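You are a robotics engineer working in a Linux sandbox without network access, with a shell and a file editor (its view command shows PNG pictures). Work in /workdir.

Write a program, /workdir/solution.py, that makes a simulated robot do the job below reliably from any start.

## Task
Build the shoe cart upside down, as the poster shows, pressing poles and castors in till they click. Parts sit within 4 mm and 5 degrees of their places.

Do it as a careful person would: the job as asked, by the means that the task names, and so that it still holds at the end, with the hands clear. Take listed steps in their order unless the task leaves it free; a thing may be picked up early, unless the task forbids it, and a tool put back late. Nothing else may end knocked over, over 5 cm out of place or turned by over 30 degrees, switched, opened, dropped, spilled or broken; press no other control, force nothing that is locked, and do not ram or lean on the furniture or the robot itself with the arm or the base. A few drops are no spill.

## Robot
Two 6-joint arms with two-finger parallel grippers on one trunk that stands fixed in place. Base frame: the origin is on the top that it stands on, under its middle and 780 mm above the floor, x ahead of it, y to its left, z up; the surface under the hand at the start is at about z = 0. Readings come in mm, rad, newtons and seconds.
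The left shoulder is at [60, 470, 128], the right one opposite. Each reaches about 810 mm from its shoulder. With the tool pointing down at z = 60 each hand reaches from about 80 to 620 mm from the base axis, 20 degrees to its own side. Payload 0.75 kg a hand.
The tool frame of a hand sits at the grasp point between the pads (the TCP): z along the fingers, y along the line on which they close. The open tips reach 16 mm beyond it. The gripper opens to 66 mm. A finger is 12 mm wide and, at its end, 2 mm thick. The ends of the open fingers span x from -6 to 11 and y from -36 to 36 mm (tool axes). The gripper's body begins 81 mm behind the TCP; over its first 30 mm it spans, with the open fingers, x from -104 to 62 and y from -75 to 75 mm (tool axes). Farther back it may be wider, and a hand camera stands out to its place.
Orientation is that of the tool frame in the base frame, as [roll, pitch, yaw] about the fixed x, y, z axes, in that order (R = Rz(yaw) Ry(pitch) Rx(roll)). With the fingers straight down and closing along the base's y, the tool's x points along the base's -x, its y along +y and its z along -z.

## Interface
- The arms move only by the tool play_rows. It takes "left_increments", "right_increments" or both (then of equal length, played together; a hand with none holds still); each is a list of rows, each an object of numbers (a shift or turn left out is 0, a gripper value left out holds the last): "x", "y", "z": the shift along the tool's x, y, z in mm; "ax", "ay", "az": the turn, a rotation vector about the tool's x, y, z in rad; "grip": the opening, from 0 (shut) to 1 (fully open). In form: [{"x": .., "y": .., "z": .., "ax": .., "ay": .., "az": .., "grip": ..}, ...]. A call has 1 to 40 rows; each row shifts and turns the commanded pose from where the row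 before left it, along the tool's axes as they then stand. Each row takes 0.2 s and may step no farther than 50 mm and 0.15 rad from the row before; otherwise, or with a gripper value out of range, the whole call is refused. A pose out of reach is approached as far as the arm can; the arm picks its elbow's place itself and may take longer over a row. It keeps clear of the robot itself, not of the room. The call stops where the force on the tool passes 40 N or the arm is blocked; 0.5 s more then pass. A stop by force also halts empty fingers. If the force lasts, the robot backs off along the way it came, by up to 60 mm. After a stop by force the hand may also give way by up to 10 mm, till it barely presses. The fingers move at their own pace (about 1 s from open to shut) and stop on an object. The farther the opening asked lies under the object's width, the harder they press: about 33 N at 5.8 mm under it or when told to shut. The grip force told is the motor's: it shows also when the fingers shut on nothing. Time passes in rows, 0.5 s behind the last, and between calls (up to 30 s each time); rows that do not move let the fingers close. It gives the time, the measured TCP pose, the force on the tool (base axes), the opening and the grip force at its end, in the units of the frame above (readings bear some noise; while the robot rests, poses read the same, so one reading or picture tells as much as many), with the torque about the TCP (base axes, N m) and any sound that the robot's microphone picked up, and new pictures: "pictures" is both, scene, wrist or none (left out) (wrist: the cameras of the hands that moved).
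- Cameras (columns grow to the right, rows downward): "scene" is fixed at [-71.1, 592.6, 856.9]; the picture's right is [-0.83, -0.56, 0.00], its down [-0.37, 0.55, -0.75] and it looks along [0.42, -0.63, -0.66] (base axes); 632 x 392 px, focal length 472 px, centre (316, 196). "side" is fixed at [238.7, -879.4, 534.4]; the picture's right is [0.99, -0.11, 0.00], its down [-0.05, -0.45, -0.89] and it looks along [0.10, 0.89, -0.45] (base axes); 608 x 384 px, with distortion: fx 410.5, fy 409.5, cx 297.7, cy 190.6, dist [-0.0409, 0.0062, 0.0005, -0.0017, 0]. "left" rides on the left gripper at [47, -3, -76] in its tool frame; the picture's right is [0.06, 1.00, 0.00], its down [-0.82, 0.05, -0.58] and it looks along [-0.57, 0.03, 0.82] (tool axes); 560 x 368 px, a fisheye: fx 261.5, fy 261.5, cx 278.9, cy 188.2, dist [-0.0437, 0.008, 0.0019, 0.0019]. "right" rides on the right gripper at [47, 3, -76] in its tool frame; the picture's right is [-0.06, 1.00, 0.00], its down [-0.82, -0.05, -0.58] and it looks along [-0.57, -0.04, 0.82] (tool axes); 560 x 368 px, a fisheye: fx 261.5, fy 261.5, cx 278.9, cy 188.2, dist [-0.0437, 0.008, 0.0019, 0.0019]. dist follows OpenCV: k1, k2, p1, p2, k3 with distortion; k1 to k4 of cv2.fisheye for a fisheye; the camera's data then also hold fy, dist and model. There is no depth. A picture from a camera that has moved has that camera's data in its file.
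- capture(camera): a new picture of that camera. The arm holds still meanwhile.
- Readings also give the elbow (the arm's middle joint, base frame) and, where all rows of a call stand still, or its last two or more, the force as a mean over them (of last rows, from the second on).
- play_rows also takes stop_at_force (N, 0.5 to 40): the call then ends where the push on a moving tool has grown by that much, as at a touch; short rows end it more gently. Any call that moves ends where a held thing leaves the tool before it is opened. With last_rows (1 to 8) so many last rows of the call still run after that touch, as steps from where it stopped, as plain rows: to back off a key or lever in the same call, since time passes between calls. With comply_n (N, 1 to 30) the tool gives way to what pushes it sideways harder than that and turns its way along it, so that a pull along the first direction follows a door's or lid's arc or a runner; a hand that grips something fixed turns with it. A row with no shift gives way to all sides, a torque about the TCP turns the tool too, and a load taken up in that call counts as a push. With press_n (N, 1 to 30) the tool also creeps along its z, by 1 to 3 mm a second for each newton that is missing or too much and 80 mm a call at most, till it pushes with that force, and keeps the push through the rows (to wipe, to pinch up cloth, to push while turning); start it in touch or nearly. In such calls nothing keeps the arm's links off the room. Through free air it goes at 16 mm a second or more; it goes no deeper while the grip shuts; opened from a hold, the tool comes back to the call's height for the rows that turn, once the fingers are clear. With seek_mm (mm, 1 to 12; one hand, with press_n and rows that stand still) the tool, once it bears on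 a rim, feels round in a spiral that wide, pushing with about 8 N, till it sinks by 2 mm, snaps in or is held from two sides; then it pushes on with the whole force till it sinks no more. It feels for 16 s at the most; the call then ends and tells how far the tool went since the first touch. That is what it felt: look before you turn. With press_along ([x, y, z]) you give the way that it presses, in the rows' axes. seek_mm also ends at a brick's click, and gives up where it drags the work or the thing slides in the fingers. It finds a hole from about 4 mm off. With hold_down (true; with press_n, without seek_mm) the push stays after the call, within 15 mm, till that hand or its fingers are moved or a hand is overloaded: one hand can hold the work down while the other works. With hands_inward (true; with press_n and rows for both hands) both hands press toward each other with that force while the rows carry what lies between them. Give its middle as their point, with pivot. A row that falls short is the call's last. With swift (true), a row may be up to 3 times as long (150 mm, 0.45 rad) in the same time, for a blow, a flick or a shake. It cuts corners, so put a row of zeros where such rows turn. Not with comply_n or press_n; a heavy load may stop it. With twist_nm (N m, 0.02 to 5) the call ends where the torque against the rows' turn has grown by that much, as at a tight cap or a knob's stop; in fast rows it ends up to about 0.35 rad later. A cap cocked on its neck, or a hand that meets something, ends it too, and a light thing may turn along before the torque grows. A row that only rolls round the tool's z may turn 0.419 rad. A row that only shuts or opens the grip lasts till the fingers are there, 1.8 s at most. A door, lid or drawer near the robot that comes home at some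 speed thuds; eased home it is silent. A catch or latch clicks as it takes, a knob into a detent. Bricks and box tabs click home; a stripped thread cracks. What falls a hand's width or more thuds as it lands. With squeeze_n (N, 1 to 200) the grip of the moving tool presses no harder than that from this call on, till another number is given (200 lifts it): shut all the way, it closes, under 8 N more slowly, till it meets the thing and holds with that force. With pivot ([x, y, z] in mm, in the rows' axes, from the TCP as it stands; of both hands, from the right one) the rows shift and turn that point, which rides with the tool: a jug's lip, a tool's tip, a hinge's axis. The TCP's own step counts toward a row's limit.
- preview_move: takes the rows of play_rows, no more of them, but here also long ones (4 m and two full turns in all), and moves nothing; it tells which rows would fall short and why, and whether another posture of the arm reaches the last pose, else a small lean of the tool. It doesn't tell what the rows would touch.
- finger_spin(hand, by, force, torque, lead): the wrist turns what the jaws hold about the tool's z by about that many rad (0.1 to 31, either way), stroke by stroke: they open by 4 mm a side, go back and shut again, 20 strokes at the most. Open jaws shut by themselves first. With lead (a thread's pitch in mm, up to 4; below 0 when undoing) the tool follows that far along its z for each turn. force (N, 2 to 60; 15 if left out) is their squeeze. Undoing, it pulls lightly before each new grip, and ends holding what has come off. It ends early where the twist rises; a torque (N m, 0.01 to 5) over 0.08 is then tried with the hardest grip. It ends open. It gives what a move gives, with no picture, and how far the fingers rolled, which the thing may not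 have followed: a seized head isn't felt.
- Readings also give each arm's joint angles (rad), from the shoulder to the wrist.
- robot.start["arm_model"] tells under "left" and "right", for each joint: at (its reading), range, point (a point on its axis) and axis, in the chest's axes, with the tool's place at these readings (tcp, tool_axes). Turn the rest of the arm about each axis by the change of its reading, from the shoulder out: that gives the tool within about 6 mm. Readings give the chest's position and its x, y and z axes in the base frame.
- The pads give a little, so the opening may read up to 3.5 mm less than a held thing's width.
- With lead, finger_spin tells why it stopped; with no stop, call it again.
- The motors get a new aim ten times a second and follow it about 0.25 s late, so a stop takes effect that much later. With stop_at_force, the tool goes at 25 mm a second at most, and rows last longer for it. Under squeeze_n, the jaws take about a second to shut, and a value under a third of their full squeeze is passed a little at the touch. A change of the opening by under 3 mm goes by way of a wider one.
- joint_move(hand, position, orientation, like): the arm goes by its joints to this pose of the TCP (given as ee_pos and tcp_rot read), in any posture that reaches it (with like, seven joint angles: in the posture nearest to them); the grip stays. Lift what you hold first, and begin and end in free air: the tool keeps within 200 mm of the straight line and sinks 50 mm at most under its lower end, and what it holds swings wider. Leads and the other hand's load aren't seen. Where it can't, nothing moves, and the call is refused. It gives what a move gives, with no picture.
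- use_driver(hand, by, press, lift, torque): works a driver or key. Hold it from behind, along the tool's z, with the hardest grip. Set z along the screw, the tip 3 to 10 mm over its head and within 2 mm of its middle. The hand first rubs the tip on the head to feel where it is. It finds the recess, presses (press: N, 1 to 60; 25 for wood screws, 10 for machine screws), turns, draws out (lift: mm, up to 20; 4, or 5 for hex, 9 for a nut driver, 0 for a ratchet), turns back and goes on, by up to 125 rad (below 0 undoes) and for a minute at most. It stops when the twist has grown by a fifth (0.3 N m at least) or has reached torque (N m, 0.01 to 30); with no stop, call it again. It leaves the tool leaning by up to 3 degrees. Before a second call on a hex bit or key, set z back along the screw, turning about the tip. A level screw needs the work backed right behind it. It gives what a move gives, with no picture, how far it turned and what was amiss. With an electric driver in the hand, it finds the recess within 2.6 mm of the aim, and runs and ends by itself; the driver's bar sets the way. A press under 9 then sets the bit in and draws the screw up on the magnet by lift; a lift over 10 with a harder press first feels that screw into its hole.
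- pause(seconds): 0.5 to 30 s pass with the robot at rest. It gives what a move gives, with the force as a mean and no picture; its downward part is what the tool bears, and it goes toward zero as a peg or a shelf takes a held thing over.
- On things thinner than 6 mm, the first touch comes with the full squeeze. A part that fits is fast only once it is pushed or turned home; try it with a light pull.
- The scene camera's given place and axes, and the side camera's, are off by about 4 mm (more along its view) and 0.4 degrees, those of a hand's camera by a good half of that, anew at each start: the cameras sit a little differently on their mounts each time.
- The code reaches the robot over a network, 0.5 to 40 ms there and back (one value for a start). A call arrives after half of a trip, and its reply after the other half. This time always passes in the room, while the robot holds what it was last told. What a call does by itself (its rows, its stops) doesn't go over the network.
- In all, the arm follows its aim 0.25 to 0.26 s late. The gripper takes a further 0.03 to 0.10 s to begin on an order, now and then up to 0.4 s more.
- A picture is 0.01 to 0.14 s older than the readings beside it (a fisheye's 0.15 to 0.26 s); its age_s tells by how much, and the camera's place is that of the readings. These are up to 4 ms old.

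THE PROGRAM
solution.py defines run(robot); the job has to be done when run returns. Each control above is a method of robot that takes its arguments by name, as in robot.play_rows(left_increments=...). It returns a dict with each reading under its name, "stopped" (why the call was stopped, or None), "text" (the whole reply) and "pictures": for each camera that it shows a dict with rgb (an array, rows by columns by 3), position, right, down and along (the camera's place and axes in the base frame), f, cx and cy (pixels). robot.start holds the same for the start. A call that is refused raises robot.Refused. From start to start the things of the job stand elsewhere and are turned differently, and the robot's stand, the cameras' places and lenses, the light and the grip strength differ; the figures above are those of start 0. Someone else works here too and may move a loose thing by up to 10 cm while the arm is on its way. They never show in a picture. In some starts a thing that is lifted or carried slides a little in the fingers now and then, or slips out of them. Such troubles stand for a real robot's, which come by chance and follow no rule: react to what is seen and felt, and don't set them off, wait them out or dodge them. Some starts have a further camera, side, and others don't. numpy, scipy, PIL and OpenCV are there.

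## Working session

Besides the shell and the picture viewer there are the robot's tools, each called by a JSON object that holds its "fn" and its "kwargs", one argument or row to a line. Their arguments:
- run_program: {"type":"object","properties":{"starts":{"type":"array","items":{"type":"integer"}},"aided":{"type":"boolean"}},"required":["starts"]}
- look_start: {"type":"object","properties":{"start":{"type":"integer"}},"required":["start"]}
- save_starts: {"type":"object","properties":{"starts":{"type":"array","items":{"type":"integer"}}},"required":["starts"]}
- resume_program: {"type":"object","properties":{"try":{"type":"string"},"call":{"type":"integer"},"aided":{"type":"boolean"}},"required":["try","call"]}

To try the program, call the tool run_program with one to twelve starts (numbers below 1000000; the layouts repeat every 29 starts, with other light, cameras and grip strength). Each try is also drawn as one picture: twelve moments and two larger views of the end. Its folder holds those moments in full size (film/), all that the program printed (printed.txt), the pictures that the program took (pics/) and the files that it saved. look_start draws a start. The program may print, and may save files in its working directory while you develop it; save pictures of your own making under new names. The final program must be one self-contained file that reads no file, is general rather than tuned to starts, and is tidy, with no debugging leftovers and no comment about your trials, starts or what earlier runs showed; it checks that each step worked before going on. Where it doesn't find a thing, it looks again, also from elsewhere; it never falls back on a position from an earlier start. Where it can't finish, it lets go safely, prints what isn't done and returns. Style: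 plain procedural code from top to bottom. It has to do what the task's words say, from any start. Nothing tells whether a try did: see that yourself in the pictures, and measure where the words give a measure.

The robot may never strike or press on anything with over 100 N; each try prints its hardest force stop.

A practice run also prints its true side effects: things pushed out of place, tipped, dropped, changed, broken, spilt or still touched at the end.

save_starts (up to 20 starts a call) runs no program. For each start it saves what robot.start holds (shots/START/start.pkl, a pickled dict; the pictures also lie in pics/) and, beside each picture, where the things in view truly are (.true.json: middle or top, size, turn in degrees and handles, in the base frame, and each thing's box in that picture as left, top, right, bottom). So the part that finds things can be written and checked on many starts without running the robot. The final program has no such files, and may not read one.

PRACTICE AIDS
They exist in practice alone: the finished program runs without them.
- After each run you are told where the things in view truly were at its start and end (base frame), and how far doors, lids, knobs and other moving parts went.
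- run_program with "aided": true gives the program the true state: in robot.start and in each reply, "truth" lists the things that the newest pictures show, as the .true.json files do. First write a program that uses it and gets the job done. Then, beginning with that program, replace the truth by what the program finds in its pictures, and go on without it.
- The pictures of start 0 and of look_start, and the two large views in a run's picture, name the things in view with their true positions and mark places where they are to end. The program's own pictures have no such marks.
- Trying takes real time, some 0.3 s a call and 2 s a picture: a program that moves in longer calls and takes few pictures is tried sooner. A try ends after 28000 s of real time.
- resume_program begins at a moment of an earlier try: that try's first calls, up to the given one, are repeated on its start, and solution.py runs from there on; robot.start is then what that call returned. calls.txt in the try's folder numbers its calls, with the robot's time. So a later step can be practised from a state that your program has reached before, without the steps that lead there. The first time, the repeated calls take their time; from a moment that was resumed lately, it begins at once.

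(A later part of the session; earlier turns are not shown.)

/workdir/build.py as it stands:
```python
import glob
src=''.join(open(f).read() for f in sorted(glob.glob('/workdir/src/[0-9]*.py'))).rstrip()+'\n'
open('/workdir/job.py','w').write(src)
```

```bash
cd /workdir; cat src/84_fit.py src/95_job.py
```

```text
# ---------------------------------------------------------------- fitting a part to the cart

CLICKING = ("pole", "castor")
PUSH = {"pole": 26, "blue shelf": 8, "sleeve": 6, "castor": 30}  # N, the most that is used
HOVER = 8  # how far over the rim a part is lined up


def cart_about(pivot, slack, turn):
    return thing([S.white] + [p for p in S.parts if p.on == "cart"], pivot, np.repeat([slack, turn], 3))


def narrowed(view, point, radius):
    """The view with no more than what lies round the point."""
    local = apply(inv(view.pose), [point])[0]
    rows, columns = np.indices(view.usable.shape)
    x, y = project(view.lens, local)
    near = np.hypot(columns - x, rows - y) < radius * view.lens["f"] / norm(local)
    return Record(**{**vars(view), "usable": view.usable * near, "spread": view.spread / 4})


def places_in(view, item, point, radius):
    """The likeliest shifts of a thing across a view, judged round its point, each with its merit."""
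    axes = np.linalg.svd([point - view.pose[:3, 3]])[2][1:]
    shifts, result = grid(*[steps(-24, 24, 1.2)] * 2) @ axes, []
    doubts = (norm(shifts, axis=1) / 70) ** 2
    merits = agreement([narrowed(view, point, radius)], item, at(shifts), 1.2) - doubts
    for _ in range(4):
        k = merits.argmax()
        merits[norm(shifts - shifts[k], axis=1) < 4] = -np.inf
        found = judged([narrowed(view, point + shifts[k], radius)],
                       with_pose(item, at(shifts[k]) @ item.pose), (3, 2, 2))
        result.append((found.poses[0, :3, 3] - point, found.merit - doubts[k]))
    return result


def offset_between(views, ends, rims):
    """Where an end lies from a rim, given where each view shows them; and how far the views disagree."""
    rays = unit(ends - column(views, "pose")[:, :3, 3])
    across = np.eye(3) - rays[:, None] * rays[..., None]
    seen = np.einsum("nij,nj->ni", across, ends - rims)
    offset = np.linalg.solve(across.sum(0) + 1e-6 * np.eye(3), seen.sum(0))
    return offset, norm(across @ offset - seen)


def sight(part, corner, own, side):
    """Measure a held part, and give its seat in the same arm's frame.

    Its own hand's view and one from the side each tell how the part's end and the seat's rim
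    lie to each other across that view, which no error of the camera's place spoils.
    """
    hand, views = part.on, [held_still(own), held_still(side)]
    check_hold(hand)
    part.pose = inv(tool(hand)) @ search(views[:1], in_fingers(part)).places[0]
    seat = seat_of(part.kind, corner)
    end, rim = place_of(part)[:3, 3], (seat @ shift(z=ENTRY[part.kind]))[:3, 3]
    held, cart = thing([part], place_of(part), np.repeat([2, .01], 3)), cart_about(at(rim), 2, .005)
    choices = []
    for picks in product(places_in(views[1], held, end, 60), *[places_in(v, cart, rim, 32) for v in views]):
        shifts = np.array([np.zeros(3)] + [move for move, _ in picks]).reshape(2, 2, 3)
        offset, doubt = offset_between(views, end + shifts[0], rim + shifts[1])
        choices.append((sum(merit for _, merit in picks) - (doubt / 8) ** 2, shifts[0, 1], offset))
    _, side_error, offset = max(choices, key=lambda choice: choice[0])
    side, cart = with_pose(side, at(-side_error) @ side.pose), with_pose(cart, at(end - offset))
    views[1] = held_still(side)
    fits = [fit([narrowed(view, end - offset / 2, 22 + norm(offset) / 2)], [held, cart], (3, 2, 2))
            for view in views]
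    offset, doubt = offset_between(views, *column(fits, "poses")[..., :3, 3].transpose(1, 0, 2))
    if column(fits, "scores").mean(0).min() < .25 or doubt > 4:
        S.last_seen["white shelf"] = middle_of(S.white)
        raise Trouble(f"the {part.kind} or its seat is not seen")
    part.pose = inv(tool(hand)) @ fit([views[0], side], [in_fingers(part, .7)], (4, 3, 2, 2)).places[0]
    return at(place_of(part)[:3, 3] - offset - rim) @ seat


def home_for(part, seat):
    """The tool pose at which the held part would sit on the seat, turned as little as may be."""
    R = inv(seat) @ place_of(part)
    spin = np.arctan2(R[1, 0] - R[0, 1], R[0, 0] + R[1, 1])
    return seat @ rz(np.pi * round(spin / np.pi) if part is S.blue else spin) @ inv(part.pose)


def height_over(seat, part):
    return (inv(seat) @ place_of(part))[2, 3]


def poise(part, seat):
    """Bring the part over its seat's rim so that a turn of the shoulder alone takes it in,
    for a joint that stays as it is makes no new error."""
    hand, mouth = part.on, seat @ shift(z=ENTRY[part.kind])
    q = S.q[hand].copy()
    for _ in range(4):
        miss = (mouth - true_pose(hand, q) @ part.pose)[:3, 3]
        q[:3] += np.linalg.lstsq(jacobian(hand, q, part.pose)[:3].T, miss, rcond=.02)[0]
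    off = inv(mouth) @ true_pose(hand, q) @ part.pose
    if part is S.blue or norm(off[:2, 2]) > 1.5 * DEG or norm(off[:3, 3]) > .1 or not np.all((q > LOW) & (q < HIGH)):
        q = reach(hand, home_for(part, mouth))
    ends = SOCKETS if part is S.blue else [(0, 0)]
    moves = np.array([jacobian(hand, q, part.pose @ shift(x, y)) for x, y in ends])
    falls = moves[:, 1:2]
    levers = moves - falls * moves[..., 2:] / falls[..., 2:] + moves * [0, 0, .25]
    q[1] -= HOVER / np.abs(falls[..., 2]).min()
    if sweep(q, S.q[hand]) > 12:
        follow(hand, [q], 8)
    settle(hand, q, np.where(moves[..., 2].mean(0) > 1, -1, 1), np.hstack(levers) / len(ends) ** .5, .6)


def press(part, seat):
    """Lead the part down onto its seat, pushing harder as it is held up, though only lightly
    while it is still on the rim. Gives how far it has stayed over the seat."""
    hand, entry, clicks = part.on, ENTRY[part.kind], S.clicks
    for beyond in (3.5, 6.5):
        q = S.q[hand].copy()
        q[1] -= (height_over(seat, part) - entry + beyond) / jacobian(hand, q, part.pose)[1, 2]
        command = q + lead(hand, q, 1) + S.trim[hand]
        drive(hand, [np.where(np.arange(6) == 1, command, S.command[hand])], 3)
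        if height_over(seat, part) < entry - 2:
            break
    q, down = S.q[hand], -seat[:3, 2]
    home = home_for(part, seat)
    way = np.where(reach(hand, at(3 * down) @ tool(hand)) > reach(hand, tool(hand)), 1, -1)
    step = np.clip(down @ jacobian(hand, q).T @ bend_under(hand, q, 5 * down), 2.5, 5)
    push, height = 0, height_over(seat, part)
    for _ in range(36):
        q = reach(hand, at(-down * (height - step)) @ home)
        drive(hand, [q + lead(hand, q, way) + S.trim[hand] + bend_under(hand, q, push * down)], 4)
        last, height = height, height_over(seat, part)
        push += 4 * (last - height < step / 3)
        limit = min(PUSH[part.kind], 8) if height > entry - 4 else PUSH[part.kind]
        if S.clicks > clicks or push > limit or (part.kind not in CLICKING and height < 1):
            break
    relax(hand)
    return height


def bring_home(part, measure, is_home):
    """Line the part up by measures of its seat and press it home, as often as it takes. Gives the seat."""
    hand, entry, clicks = part.on, ENTRY[part.kind], S.clicks
    for aside in ((0, 0), (0, 0), (1.2, 0), (-.8, 1), (-.8, -1), (0, 0)):
        for _ in range(4):
            seat, before = measure(), place_of(part)
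            poise(part, seat @ shift(*aside))
            if norm((place_of(part) - before)[:3, 3]) < 6:
                break
        try:
            height = press(part, seat @ shift(*aside))
        except Trouble as trouble:
            print(trouble)
            height = height_over(seat, part)
        if S.clicks > clicks if part.kind in CLICKING else is_home(height):
            return seat
        check_hold(hand)
        glide(hand, raised(tool(hand), entry + HOVER + 2 - height), 6)
    raise Trouble(f"the {part.kind} does not go home")


def let_go(part, pose):
    """Release a part that now has that pose in the cart."""
    hand = part.on
    set_fingers(hand, part.grip.width + SPARE)
    part.on, part.pose, S.held[hand] = "cart", pose, None
    withdraw(hand)


def swept(part, home):
    """The bodies that an arm and its part will pass through on the way home and back."""
    postures = reach(part.on, np.array([home, backed(home, 45), raised(home, ENTRY[part.kind])]))
    return [b for q in postures for b in arm_bodies(part.on, q)] + [(SHAPES[part.kind], home @ part.pose)]


def follow_cart(corner, seat):
    """Move the cart's model part of the way to where that corner has been found."""
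    arm, error = np.r_[SOCKETS[corner], 0], (inv(S.white.pose) @ seat)[:2, 3] - SOCKETS[corner]
    turned = np.cross(arm, np.r_[error, 0])[2] / (arm @ arm)
    S.white.pose = S.white.pose @ shift(*.3 * error) @ rz(.25 * turned)


def is_seen(part, view):
    """Whether the view shows the part where it is taken to be."""
    view = registered(view, cart_about(at(middle_of(part)), 7, .01))[0]
    return judged([held_still(view)], loose(part, place_of(part), 1.5, .02), (3, 2, 2)).merit > .4


def insert(part, corner):
    """Fit the held part at its corner while the other hand watches, and let go of it."""
    hand, kind, watcher = part.on, part.kind, OTHER[part.on]
    turned = FITTING[kind][fitting_costs(hand, kind, [present_grip(part)], corner).argmin()]
    home = seat_of(kind, corner) @ turned @ inv(part.pose)
    if turned[2, 2] < 0:
        part.pose = part.pose @ END_OVER_END
    rest(watcher)
    travel(hand, reach(hand, raised(home, ENTRY[kind] + 28)))
    point, eye = (seat_of(kind, corner) @ shift(z=ENTRY[kind] + 8))[:3, 3], (tool(hand) @ S.mount[hand])[:3, 3]
    views = (look_at(watcher, point, distance, (8, 55), [eye], avoid=swept(part, home)) for distance in (130, 200, 300))
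    fresh = [next((view for view in views if view), None)]
    if not fresh[0]:
        raise Trouble(f"the {kind}'s seat cannot be watched")

    def measure():
        return sight(part, corner, *(take(hand) + [fresh.pop()] if fresh else take(hand, watcher)))

    seat = bring_home(part, measure, lambda height: height < 7)
    let_go(part, shift(*SOCKETS[corner], SEAT[kind]) @ inv(seat) @ home_for(part, seat) @ part.pose)
    follow_cart(corner, seat)
    if kind not in CLICKING and not is_seen(part, take(watcher)[0]):
        lose(part)
        raise Trouble(f"the {kind} has not stayed on its pole")


def deliver(part, corner, onward):
    """Hand the part over till a hand holds it so that it can fit it, then fit it."""
    for _ in range(5):
        held = present_grip(part)
        passing = taking_costs(part.kind, held) + onward[OTHER[part.on]][:, None]
        if fitting_costs(part.on, part.kind, [held], corner).min() < passing.min():
            return insert(part, corner)
        hand_over(part, passing)
    raise Trouble(f"found no grip to fit the {part.kind} with")


# ---------------------------------------------------------------- the job

def begin(robot):
    S.robot, S.reply, S.cameras = robot, robot.start, list(robot.start["pictures"])
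    S.random, S.clicks, S.margin = np.random.default_rng(0), 0, 30
    S.clutter_height = 85  # till the parts are found, they may stand anywhere
    S.parts, S.white_tint, S.command, S.trim, S.mount = [], {}, {}, {}, {}
    S.lenses, S.last_seen = robot.start["pictures"], {}
    S.q = {hand: read_joints(hand) for hand in OTHER}
    S.errors = {hand: 0 * ERROR_SPREAD for hand in OTHER}
    S.held = {hand: None for hand in OTHER}
    for hand in OTHER:
        read = frame(Rotation.from_euler("xyz", S.reply[hand + "_tcp_rot"]).as_matrix(),
                     S.reply[hand + "_ee_pos"])
        S.mount[hand] = inv(read) @ camera_pose(S.reply["pictures"][hand])
        measure_mount(hand)
    for hand in OTHER:
        take_up(hand)
    S.white, S.blue = (new_part(kind, shift(z=-500)) for kind in ("white shelf", "blue shelf"))


def recover():
    """After a trouble, note what has slipped out of the hands, and lift them clear."""
    call("pause", seconds=1)
    for hand in OTHER:
        try:
            if S.held[hand]:
                check_hold(hand)
        except Trouble as trouble:
            print(trouble)


def persist(attempts, step, *arguments):
    """Try a step till it works."""
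    for _ in range(attempts):
        try:
            return step(*arguments)
        except Trouble as trouble:
            print("trying again:", trouble)
            recover()
    raise Trouble(f"{step.__name__} did not work in {attempts} attempts")


def find_parts(kind):
    """Make sure that the parts of a kind that are still to be fitted are known well enough to pick."""
    for _ in range(3):
        if len(of_kind(kind)) < 4:
            survey([kind], S.last_seen.pop(kind, None))
        for part in [p for p in of_kind(kind, "table") if kind == "castor" and not p.inspected]:
            found = inspect(part)
            if found:
                part.pose, part.inspected = found.places[0], True
            else:
                lose(part)
        if kind not in S.last_seen:
            break


def make_room(kind):
    """Lay parts elsewhere that the cart would put out of reach."""
    def ease(part, more_blocks=()):
        return min(picking_costs(hand, part, more_blocks).min() for hand in OTHER)

    for _ in range(4):
        for part in filter(None, S.held.values()):
            put_down(part)
        find_parts(kind)
        awkward = [p for p in of_kind(kind) if ease(p, built_cart()) > max(6.5, ease(p) + 2.5)]
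        if not awkward:
            return
        pick(*best_pick(awkward, [{hand: np.zeros(len(GRIPS[kind])) for hand in OTHER}] * len(awkward)))


def fit_next(kind, corners):
    """Fit a part of that kind at the first of the corners that are still open."""
    if S.last_seen.pop("white shelf", None) is not None:
        find_again(S.white)
    part = S.held["left"] or S.held["right"]
    if part:
        part.misses += 1
        if part.misses % 3 == 0:
            put_down(part)
            part = None
    if not part:
        find_parts(kind)
    onwards = [finishing_costs(kind, corner) for corner in corners]
    if not part:
        part, hand, grip = best_pick(of_kind(kind, "table"), onwards)
        pick(part, hand, grip)
    deliver(part, corners[0], onwards[0])


def fit_four(kind):
    """The far corners come first, as parts at the near ones would be in the way."""
    corners = [0, 1, 2, 3]
    for k in range(4):
        persist(8, fit_next, kind, corners[k:])


def prepare():
    find_shelves()
    calibrate()
    survey(("pole", "castor", "sleeve"))
    S.clutter_height = 45


def finish():
    """Lay down what is still held, and take the hands away."""
    for hand in OTHER:
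        try:
            if S.held[hand]:
                put_down(S.held[hand])
            rest(hand)
        except Trouble as trouble:
            print(trouble)


def run(robot):
    begin(robot)
    stages = [("finding the parts", prepare), ("clearing the white shelf", lambda: persist(3, uncover_white)),
              ("making room", lambda: [persist(4, make_room, kind) for kind in DRUMS]),
              ("the poles", lambda: fit_four("pole")), ("the blue shelf", lambda: persist(6, fit_blue_shelf)),
              ("the sleeves", lambda: fit_four("sleeve")), ("the castors", lambda: fit_four("castor"))]
    try:
        while stages:
            stages[0][1]()
            stages.pop(0)
        print("the cart is built")
    except Trouble as trouble:
        print(f"giving up ({trouble}); not done:", ", ".join(name for name, _ in stages))
    finish()
```

```bash
cd /workdir; cat src/86_shelf.py hooks.py solution.py
```

```text
# ---------------------------------------------------------------- the blue shelf

# Lying flat, the shelf offers only its low rim, and that grip cannot bear it level. So the left hand
# tips it up by the rim, leans it on the left poles, and then takes it across its thickness.
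PINCH = Record(pose=shift(0, -106.5, 16.5) @ rx(12 * DEG) @ ry(np.pi) @ shift(-3.4, 0, -17), width=18, firm=False)
EDGE_GRIPS = [Record(pose=shift(z=12) @ rz(-slant) @ shift(y=-101) @ rx(-90 * DEG) @ shift(-3),
                     width=24, firm=True) for slant in (0, 2.5 * DEG, 5 * DEG)]
STEEP, LEANING = 78 * DEG, 75.5 * DEG
LIFT = shift(0, 30, 40)  # takes the leaning shelf off the table and the poles


def tipped(flat, angle):
    """A shelf's pose once it is tipped up about its left lower edge."""
    return flat @ shift(y=115) @ rx(-angle) @ shift(y=-115)


def laid_flat(pose):
    """The level pose from which a shelf is tipped to about that pose."""
    return at((pose @ shift(y=115))[:3, 3] * [1, 1, 0]) @ rz(heading(pose)) @ shift(y=-115)


def tilt_of(pose):
    return np.arccos(min(pose[2, 2], 1))


def find_again(shelf):
    """Look for the blue shelf on the table, or for the cart, from one place after another."""
    top = S.blue if S.blue.on == "cart" else shelf
    for hand, aside in product(OTHER, (0, -80, 80)):
        point = middle_of(top) + [0, aside, 0]
        show = point + grid((-200, 200), (-130, 130), [0])
        view = None if S.held[hand] else look_at(hand, point, 330, (15 if point[2] > 200 else 40, 85), show=show)
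        if view and (find_cart if shelf is S.white else find_shelf)(shelf, [held_still(view)]):
            return
    raise Trouble(f"the {shelf.kind} is not found")


def take_shelf(grip, gap):
    """Take the blue shelf with the left hand, and note how the cart stands to it."""
    def locate():
        view, pivot = own_view("left"), S.blue.pose @ at(grip.pose[:3, 3])
        found = search([view], thing([S.blue], pivot, (6, 6, 5, .02, .01, .015)))
        if found.scores[0] < .35:
            lose(S.blue)
            raise Trouble("the blue shelf is not where it was")
        S.blue.pose = found.places[0]
        cart = search([view], Record(**{**vars(cart_about(S.white.pose, 0, 0)), "spread": np.array([5, 5, 2, .002, .002, .01])}))
        if cart.scores[0] > .45 and cart.tally[0, 0, 0] > 40:
            S.white.pose = cart.places[0]
        return S.blue.pose @ shift(z=2 if grip.firm else -1)

    rest("right")
    set_fingers("left", gap)
    travel("left", reach("left", backed(S.blue.pose @ grip.pose, 44 if grip.firm else 60)))
    approach("left", grip, locate)
    grasp("left", S.blue, grip)


def move_by_rim(target, angle):
    """Tip the blue shelf up by its rim to that angle, and take it to the level pose that target() gives."""
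    take_shelf(PINCH, 29)
    origin, start, flat = laid_flat(place_of(S.blue)), tilt_of(place_of(S.blue)), target()
    glide("left", tipped(origin, np.linspace(start + 6 * DEG, angle, 12)) @ PINCH.pose, 9)
    check_hold("left")
    lift = 12 if angle == STEEP else 0
    way = [raised(tipped(T, angle), lift) for T in (origin, shift(y=lift) @ flat)] + [raised(tipped(flat, angle), -3)]
    glide("left", way @ PINCH.pose, 8)
    check_hold("left")


def release_rim(angle):
    """Let the shelf that is held by its rim come to rest at that angle."""
    flat, tilt = laid_flat(place_of(S.blue)), tilt_of(place_of(S.blue))
    if angle == 0:
        glide("left", raised(tipped(flat, np.linspace(tilt, 0, 12)), -2) @ PINCH.pose, 7)
    set_fingers("left", 32)
    set_free(S.blue, tipped(flat, angle))
    withdraw("left", 60)


def uncover_white():
    """Where the blue shelf lies on the white one, lay it beside that."""
    over_white = moved(S.white.pose, block((-178, 178), (-113, 113), (0, 90), 13))
    if S.blue.on == "left":
        release_rim(0)
    if S.last_seen.pop("blue shelf", None) is not None:
        find_again(S.blue)
    if clearance(balls_at(SHAPES["blue shelf"], S.blue.pose), [over_white]) < 0:
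        move_by_rim(lambda: laid_flat(S.white.pose) @ shift(-15, 252), 18 * DEG)
        release_rim(0)


def leaning_place():
    """The level pose from which the blue shelf, tipped up, leans on the left poles."""
    touch = (S.white.pose @ shift(0, SOCKETS[0, 1] + 8, 230 * np.sin(LEANING)))[:3, 3]
    return at(touch * [1, 1, 0]) @ rz(heading(S.white.pose)) @ shift(y=230 * np.cos(LEANING) - 115)


def shelf_seat():
    return S.white.pose @ shift(z=SEAT["blue shelf"])


def turning_way(stops):
    """Tool poses for rows of x, y, z, heading and swing. With the tool's x kept level, the shelf
    has no cause to turn between the pads."""
    return at(stops[:, :3]) @ rz(stops[:, 3] * DEG) @ rx((stops[:, 4] + 180) * DEG)


def plan_turning():
    """A grip on the leaning shelf's upper edge, and a way to turn it round as it hangs and to
    swing it level over the poles. A first guess is improved by small random changes."""
    blocks = obstacles("left", S.blue)

    def cost(grip, stops):
        start, home = S.blue.pose @ grip.pose, shelf_seat() @ rz(np.pi) @ grip.pose
        way = straight_way(LIFT @ start, [*turning_way(stops), raised(home, ENTRY["blue shelf"] + 44)], 30)
        q = posture("left", np.array([backed(start, 44), start, *way, home, backed(home, 40)]))[0]
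        room = min(arm_clearance("left", q, 46, blocks).min() + 20,
                   clearance(balls_at(SHAPES["blue shelf"], way @ inv(grip.pose)), blocks).min())
        beyond = np.maximum(LOW - q, q - HIGH).clip(0).max(1)
        jerk = np.abs(np.diff(q, axis=0)).max() > 1
        return (2 * strain(q).mean() + 100 * (beyond ** 2).sum() + (max(40 - room, 0) / 15) ** 2
                + HOPELESS * jerk + (norm(stops - guess) / 250) ** 2)

    stops = guess = np.array([(335, 290, 335, 15, 0), (335, 360, 335, 100, 0), (335, 360, 335, 180, 0),
                              (335, 360, 355, 180, 45), (335, 360, 375, 180, 90)]) + [0, S.white.pose[1, 3], 0, 0, 0]
    grip = min(EDGE_GRIPS, key=lambda grip: cost(grip, stops))
    least = cost(grip, stops)
    for _ in range(400):
        changed = stops + S.random.normal(size=stops.shape) * [12, 12, 8, 6, 0] * (S.random.random((5, 1)) < .4)
        changed[-1, 2] = max(changed[-1, 2], 372)
        least, stops = min((least, stops), (cost(grip, changed), changed), key=lambda pair: pair[0])
    if least > 6:
        raise Trouble("no way to turn the blue shelf")
    return grip, [*turning_way(stops), raised(shelf_seat(), ENTRY["blue shelf"] + 44) @ rz(np.pi) @ grip.pose]


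def shelf_in_cart(views):
    """The blue shelf's pose in the cart, as views of both show it."""
    cart = cart_about(shelf_seat(), 8, .02)
    views = [Record(**{**vars(registered(view, cart)[0]), "spread": view.spread}) for view in views]
    shelf = thing([S.blue], place_of(S.blue) @ at(S.blue.grip.pose[:3, 3]), (6, 6, 6, .04, .015, .03))
    found = search(views, shelf, [cart_about(shelf_seat(), 1e-3, 1e-6)], seeds=5)
    if found.scores.min() < .3:
        raise Trouble("the blue shelf or the poles are not seen")
    return inv(found.places[1]) @ found.places[0]


def highest_corner(pose):
    return apply(pose, np.c_[SOCKETS, np.zeros(4)])[:, 2].max() - SEAT["blue shelf"]


def lower_shelf():
    """Lower the level shelf onto the poles' tips while the right hand watches, and let go."""
    point = (shelf_seat() @ shift(0, -70, 55))[:3, 3]
    show = apply(shelf_seat(), grid((-175, 175), (-105, 105), (20, 80)))
    avoid, eyes = swept(S.blue, home_for(S.blue, shelf_seat())), []

    def measure():
        views = take("right") if eyes else []
        for _ in range(4):
            if len(views) < 2:
                view = look_at("right", point, 240, (-15, 35), [v.pose[:3, 3] for v in views], show, avoid=avoid)
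                views += [view] if view else []
        check_hold("left")
        if len(views) < 2:
            raise Trouble("the blue shelf cannot be watched")
        eyes.append(views[-1].pose)
        seen = S.white.pose @ shelf_in_cart(views)
        error = at((tool("left") - seen @ S.blue.grip.pose)[:3, 3])
        S.blue.pose = inv(tool("left")) @ error @ seen
        return error @ shelf_seat()

    bring_home(S.blue, measure, lambda height: height < 20 and highest_corner(shelf_in_cart(take("right"))) < 25)
    let_go(S.blue, shift(z=SEAT["blue shelf"]) @ rz(np.pi))
    if highest_corner(shelf_in_cart(take("right"))) > 4:
        print("the blue shelf is not quite down")


def fit_blue_shelf():
    """Get the blue shelf onto the poles, from wherever it is."""
    if S.blue.on == "left" and not S.blue.grip.firm:
        release_rim(0)
    if S.last_seen.pop("blue shelf", None) is not None:
        find_again(S.blue)
    if S.blue.on == "table":
        if tilt_of(S.blue.pose) < 45 * DEG:
            move_by_rim(leaning_place, STEEP)
            release_rim(LEANING)
        grip, way = plan_turning()
        take_shelf(grip, 46)
        glide("left", [LIFT @ tool("left"), *way], 12)
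        check_hold("left")
    if S.blue.on == "left":
        lower_shelf()


"""dev only: wraps job.py's functions with logging, keeps views, checkpoints"""
import os;os.environ['OMP_NUM_THREADS']='1'
import sys,faulthandler,pickle,time,traceback,functools
sys.path.insert(0,'/workdir')
import build,job
from job import *
np.set_printoptions(suppress=True,linewidth=200,precision=2)
H=Record(calls=0,t0=time.time(),views=0,truth={},depth=0)
def log(*a): print('[%d %ds]'%(H.calls,time.time()-H.t0)+' '*H.depth,*[np.round(x,1) if isinstance(x,np.ndarray) else round(x,2) if isinstance(x,float) else x for x in a])
def wrap(name,after=None,before=None):
    f=getattr(job,name)
    @functools.wraps(f)
    def g(*a,**k):
        if before: before(*a,**k)
        r=f(*a,**k)
        if after: after(r,*a,**k)
        return r
    setattr(job,name,g)
def on_call(r,control,**k):
    H.calls+=1
    for t in r.get('truth') or []: H.truth[(t['name'],tuple(t['centre']))]=t
    H.last_truth=r.get('truth') or getattr(H,'last_truth',None)
    if 'heard' in r['text']: log('HEARD',[l for l in r['text'].split('\n') if 'heard' in l])
    if r.get('stopped'): log('STOPPED',r['stopped'])
SHAPE_NAMES={}
def slim(v):
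    return dict(camera=v.camera,lens=v.lens,pose=v.pose,q=dict(S.q),gaps={h:opening(h) for h in OTHER},errors=dict(S.errors),mount=dict(S.mount),white=dict(S.white_tint),
                parts=[(p.kind,p.on,place_of(p)) for p in S.parts],truth=getattr(H,'last_truth',None),call=H.calls)
def on_view(v,*a,**k):
    v.n=H.views=H.views+1;os.makedirs('views',exist_ok=True);pickle.dump(slim(v),open('views/%03d.pkl'%v.n,'wb'))
def checkpoint(name=None):
    d={k:v for k,v in vars(S).items() if k not in('robot',)};d['reply']={k:v for k,v in S.reply.items() if k not in('pictures',)}
    name='state_%d.pkl'%H.calls;pickle.dump((d,H.calls,H.views),open(name,'wb'));log('CHECKPOINT',name)
def restore(robot,path):
    d,H.calls,H.views=pickle.load(open('/workdir/runs/'+path,'rb'));vars(S).update(d);S.robot=robot;S.reply={**S.reply,**robot.start}
def start(limit=900):
    faulthandler.dump_traceback_later(limit,exit=True,file=open('watchdog.txt','w'));sys.stdout=open('out.txt','w',buffering=1)
    wrap('call',on_call);wrap('make_view',on_view)
def truths(name): return [t for t in H.truth.values() if t['name']==name]
def guarded(f):
    try: f()
    except Exception: traceback.print_exc(file=sys.stdout);print('FAILED',file=sys.stderr)
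    log('end')
def nm(p): return p.kind+'@'+str(middle_of(p).round())
def err(A,B): return untwist(inv(A)@B)*[1,1,1,57.3,57.3,57.3]
def trace(name,desc=None,res=None):
    f=getattr(job,name)
    @functools.wraps(f)
    def g(*a,**k):
        if desc: log('>',name,*desc(*a,**k))
        H.depth+=1
        try: r=f(*a,**k)
        except Trouble as e: H.depth-=1;log('!',name,e);raise
        H.depth-=1
        if res: log('<',name,*res(r,*a,**k))
        return r
    setattr(job,name,g)
def gd(g): return 'w%d %s z%s'%(g.width,(g.pose@shift(x=3))[:3,3].round(),g.pose[:3,2].round(1))
def truth_of(kind,pose):
    """the true thing nearest to a pose, from the newest pictures"""
    name={'pole':'cart pole','sleeve':'castor sleeve','castor':'castor','blue shelf':'blue cart shelf','white shelf':'white cart shelf'}[kind]
    m=(pose@shift(z={'castor':23.5}.get(kind,MIDDLE[kind])))[:3,3];T=[t for t in getattr(H,'last_truth',None) or [] if t['name']==name]
    if not T: return ()
    t=min(T,key=lambda t:norm(m-t['centre']));return ('| true',t['centre'],'y%d t%d'%(t['yaw'],t['tilt']),'mine',m)
def traces(full=True):
    last={}
    wrap('search',lambda r,*a,**k:last.update(search=r));wrap('fit',lambda r,*a,**k:last.update(prev=last.get('fit'),fit=r))
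    wrap('offset_between',lambda r,*a,**k:last.update(ob=r));wrap('judged',lambda r,*a,**k:last.update(judged=r))
    trace('pick',lambda p,h,g:(nm(p),h,gd(g)),lambda r,p,h,g:('gap',opening(h)))
    trace('hand_over',lambda p,c:(p.kind,p.on,float(c.min())))
    trace('insert',lambda p,c:(p.kind,p.on,c,gd(present_grip(p))),lambda r,p,c:('white',S.white.pose[:3,3],float(heading(S.white.pose)/DEG),*truth_of('white shelf',S.white.pose)))
    trace('put_down',lambda p:(p.kind,),lambda r,p:(middle_of(p),p.pose[2,:3]))
    for n in ('find_shelves','calibrate','uncover_white','fit_blue_shelf','lower_shelf','finish'): trace(n,lambda:(),lambda r:('white',S.white.pose[:3,3],float(heading(S.white.pose)/DEG),'blue',place_of(S.blue)[:3,3],*truth_of('blue shelf',place_of(S.blue))))
    trace('move_by_rim',lambda t,a:(float(a/DEG),),lambda r,*a:());trace('take_shelf',lambda g,gap:(gap,),lambda r,*a:('gap',opening('left'),*truth_of('blue shelf',place_of(S.blue))));trace('find_again',lambda s:(s.kind,),lambda r,s:(s.pose[:3,3],))
    trace('plan_turning',None,lambda r:(r[0].pose[:3,3],np.array(r[1])[:,:3,3].round().tolist()))
    trace('fit_next',lambda k,c:(k,c),lambda r,*a:(checkpoint() if full else '',))
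    trace('survey',lambda *a:a,lambda r,*a:('v%d'%H.views,[nm(p) for p in S.parts]))
    wrap('press',before=lambda p,s:last.update(pressing=(p,s),steps=[]))
    wrap('drive',lambda r,*a:last.get('pressing') and last['steps'].append('%.1f/%.0f'%(height_over(*last['pressing'][::-1]),S.reply[{'left':'left','right':'right'}.get(last['pressing'][0].on,'left')+'_wrist_force'][2])))
    trace('press',None,lambda r,p,s,*a:(last.pop('pressing') and 'height',float(r),(inv(s)@place_of(p))[:2,3],'F',np.array(S.reply[p.on+'_wrist_force']),' '.join(last['steps'])))
    trace('poise',None,lambda r,p,s:('off',(inv(s)@place_of(p))[:3,3]-[0,0,ENTRY[p.kind]],'tilt',(inv(s)@place_of(p))[:2,2]*57.3))
    if not full: return
    trace('look_in_hand',None,lambda r,p:('v%d'%H.views,float(last['search'].scores[0]),err(p.grip.pose,inv(p.pose)),'gap',opening(p.on)))
    trace('sight',None,lambda r,p,c,*w:('v%d'%H.views,'off',(inv(r)@place_of(p))[:3,3]-[0,0,ENTRY[p.kind]],'tilt',(inv(r)@place_of(p))[:2,2]*57.3,'local',err(seat_of(p.kind,c),r)[:3],'doubt',float(last['ob'][1]),'sc',last['prev'].scores.round(2).tolist(),*truth_of(p.kind,place_of(p))))
    trace('shelf_in_cart',None,lambda r,v:('v%d'%H.views,err(shift(z=268)@rz(np.pi),r),last['search'].scores.round(2).tolist(),*truth_of('blue shelf',S.white.pose@r)))
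    trace('is_seen',None,lambda r,p,v:('v%d'%H.views,r,float(last['judged'].merit),*truth_of(p.kind,place_of(p))))
    trace('grasp',None,lambda r,h,p,g:(h,opening(h),*truth_of(p.kind,place_of(p))))
    trace('inspect',lambda p:(p.kind,(p.pose@DRUMS[p.kind][1])[:3,3]),lambda r,p:('v%d'%H.views,None) if not r else ('v%d'%H.views,r.places[0][:3,3],float(r.merit),float(r.lead)))
    f=job.approach
    def approach(hand,grip,locate):
        def loc():
            P=locate();log('locate v%d'%H.views,float(last['search'].scores[0]),float(last['fit'].scores[0]),err(tool(hand),P@grip.pose));last['goal']=P@grip.pose;return P
        f(hand,grip,loc);log('arrived',err(last['goal'],tool(hand)))
    job.approach=approach
def few_attempts(n):
    f=job.persist;job.persist=lambda attempts,*a:f(min(attempts,n),*a)
import sys;sys.path.insert(0,'/workdir')
from hooks import *
def run(robot):
    start(3600);traces();few_attempts(4);guarded(lambda:job.run(robot))
```

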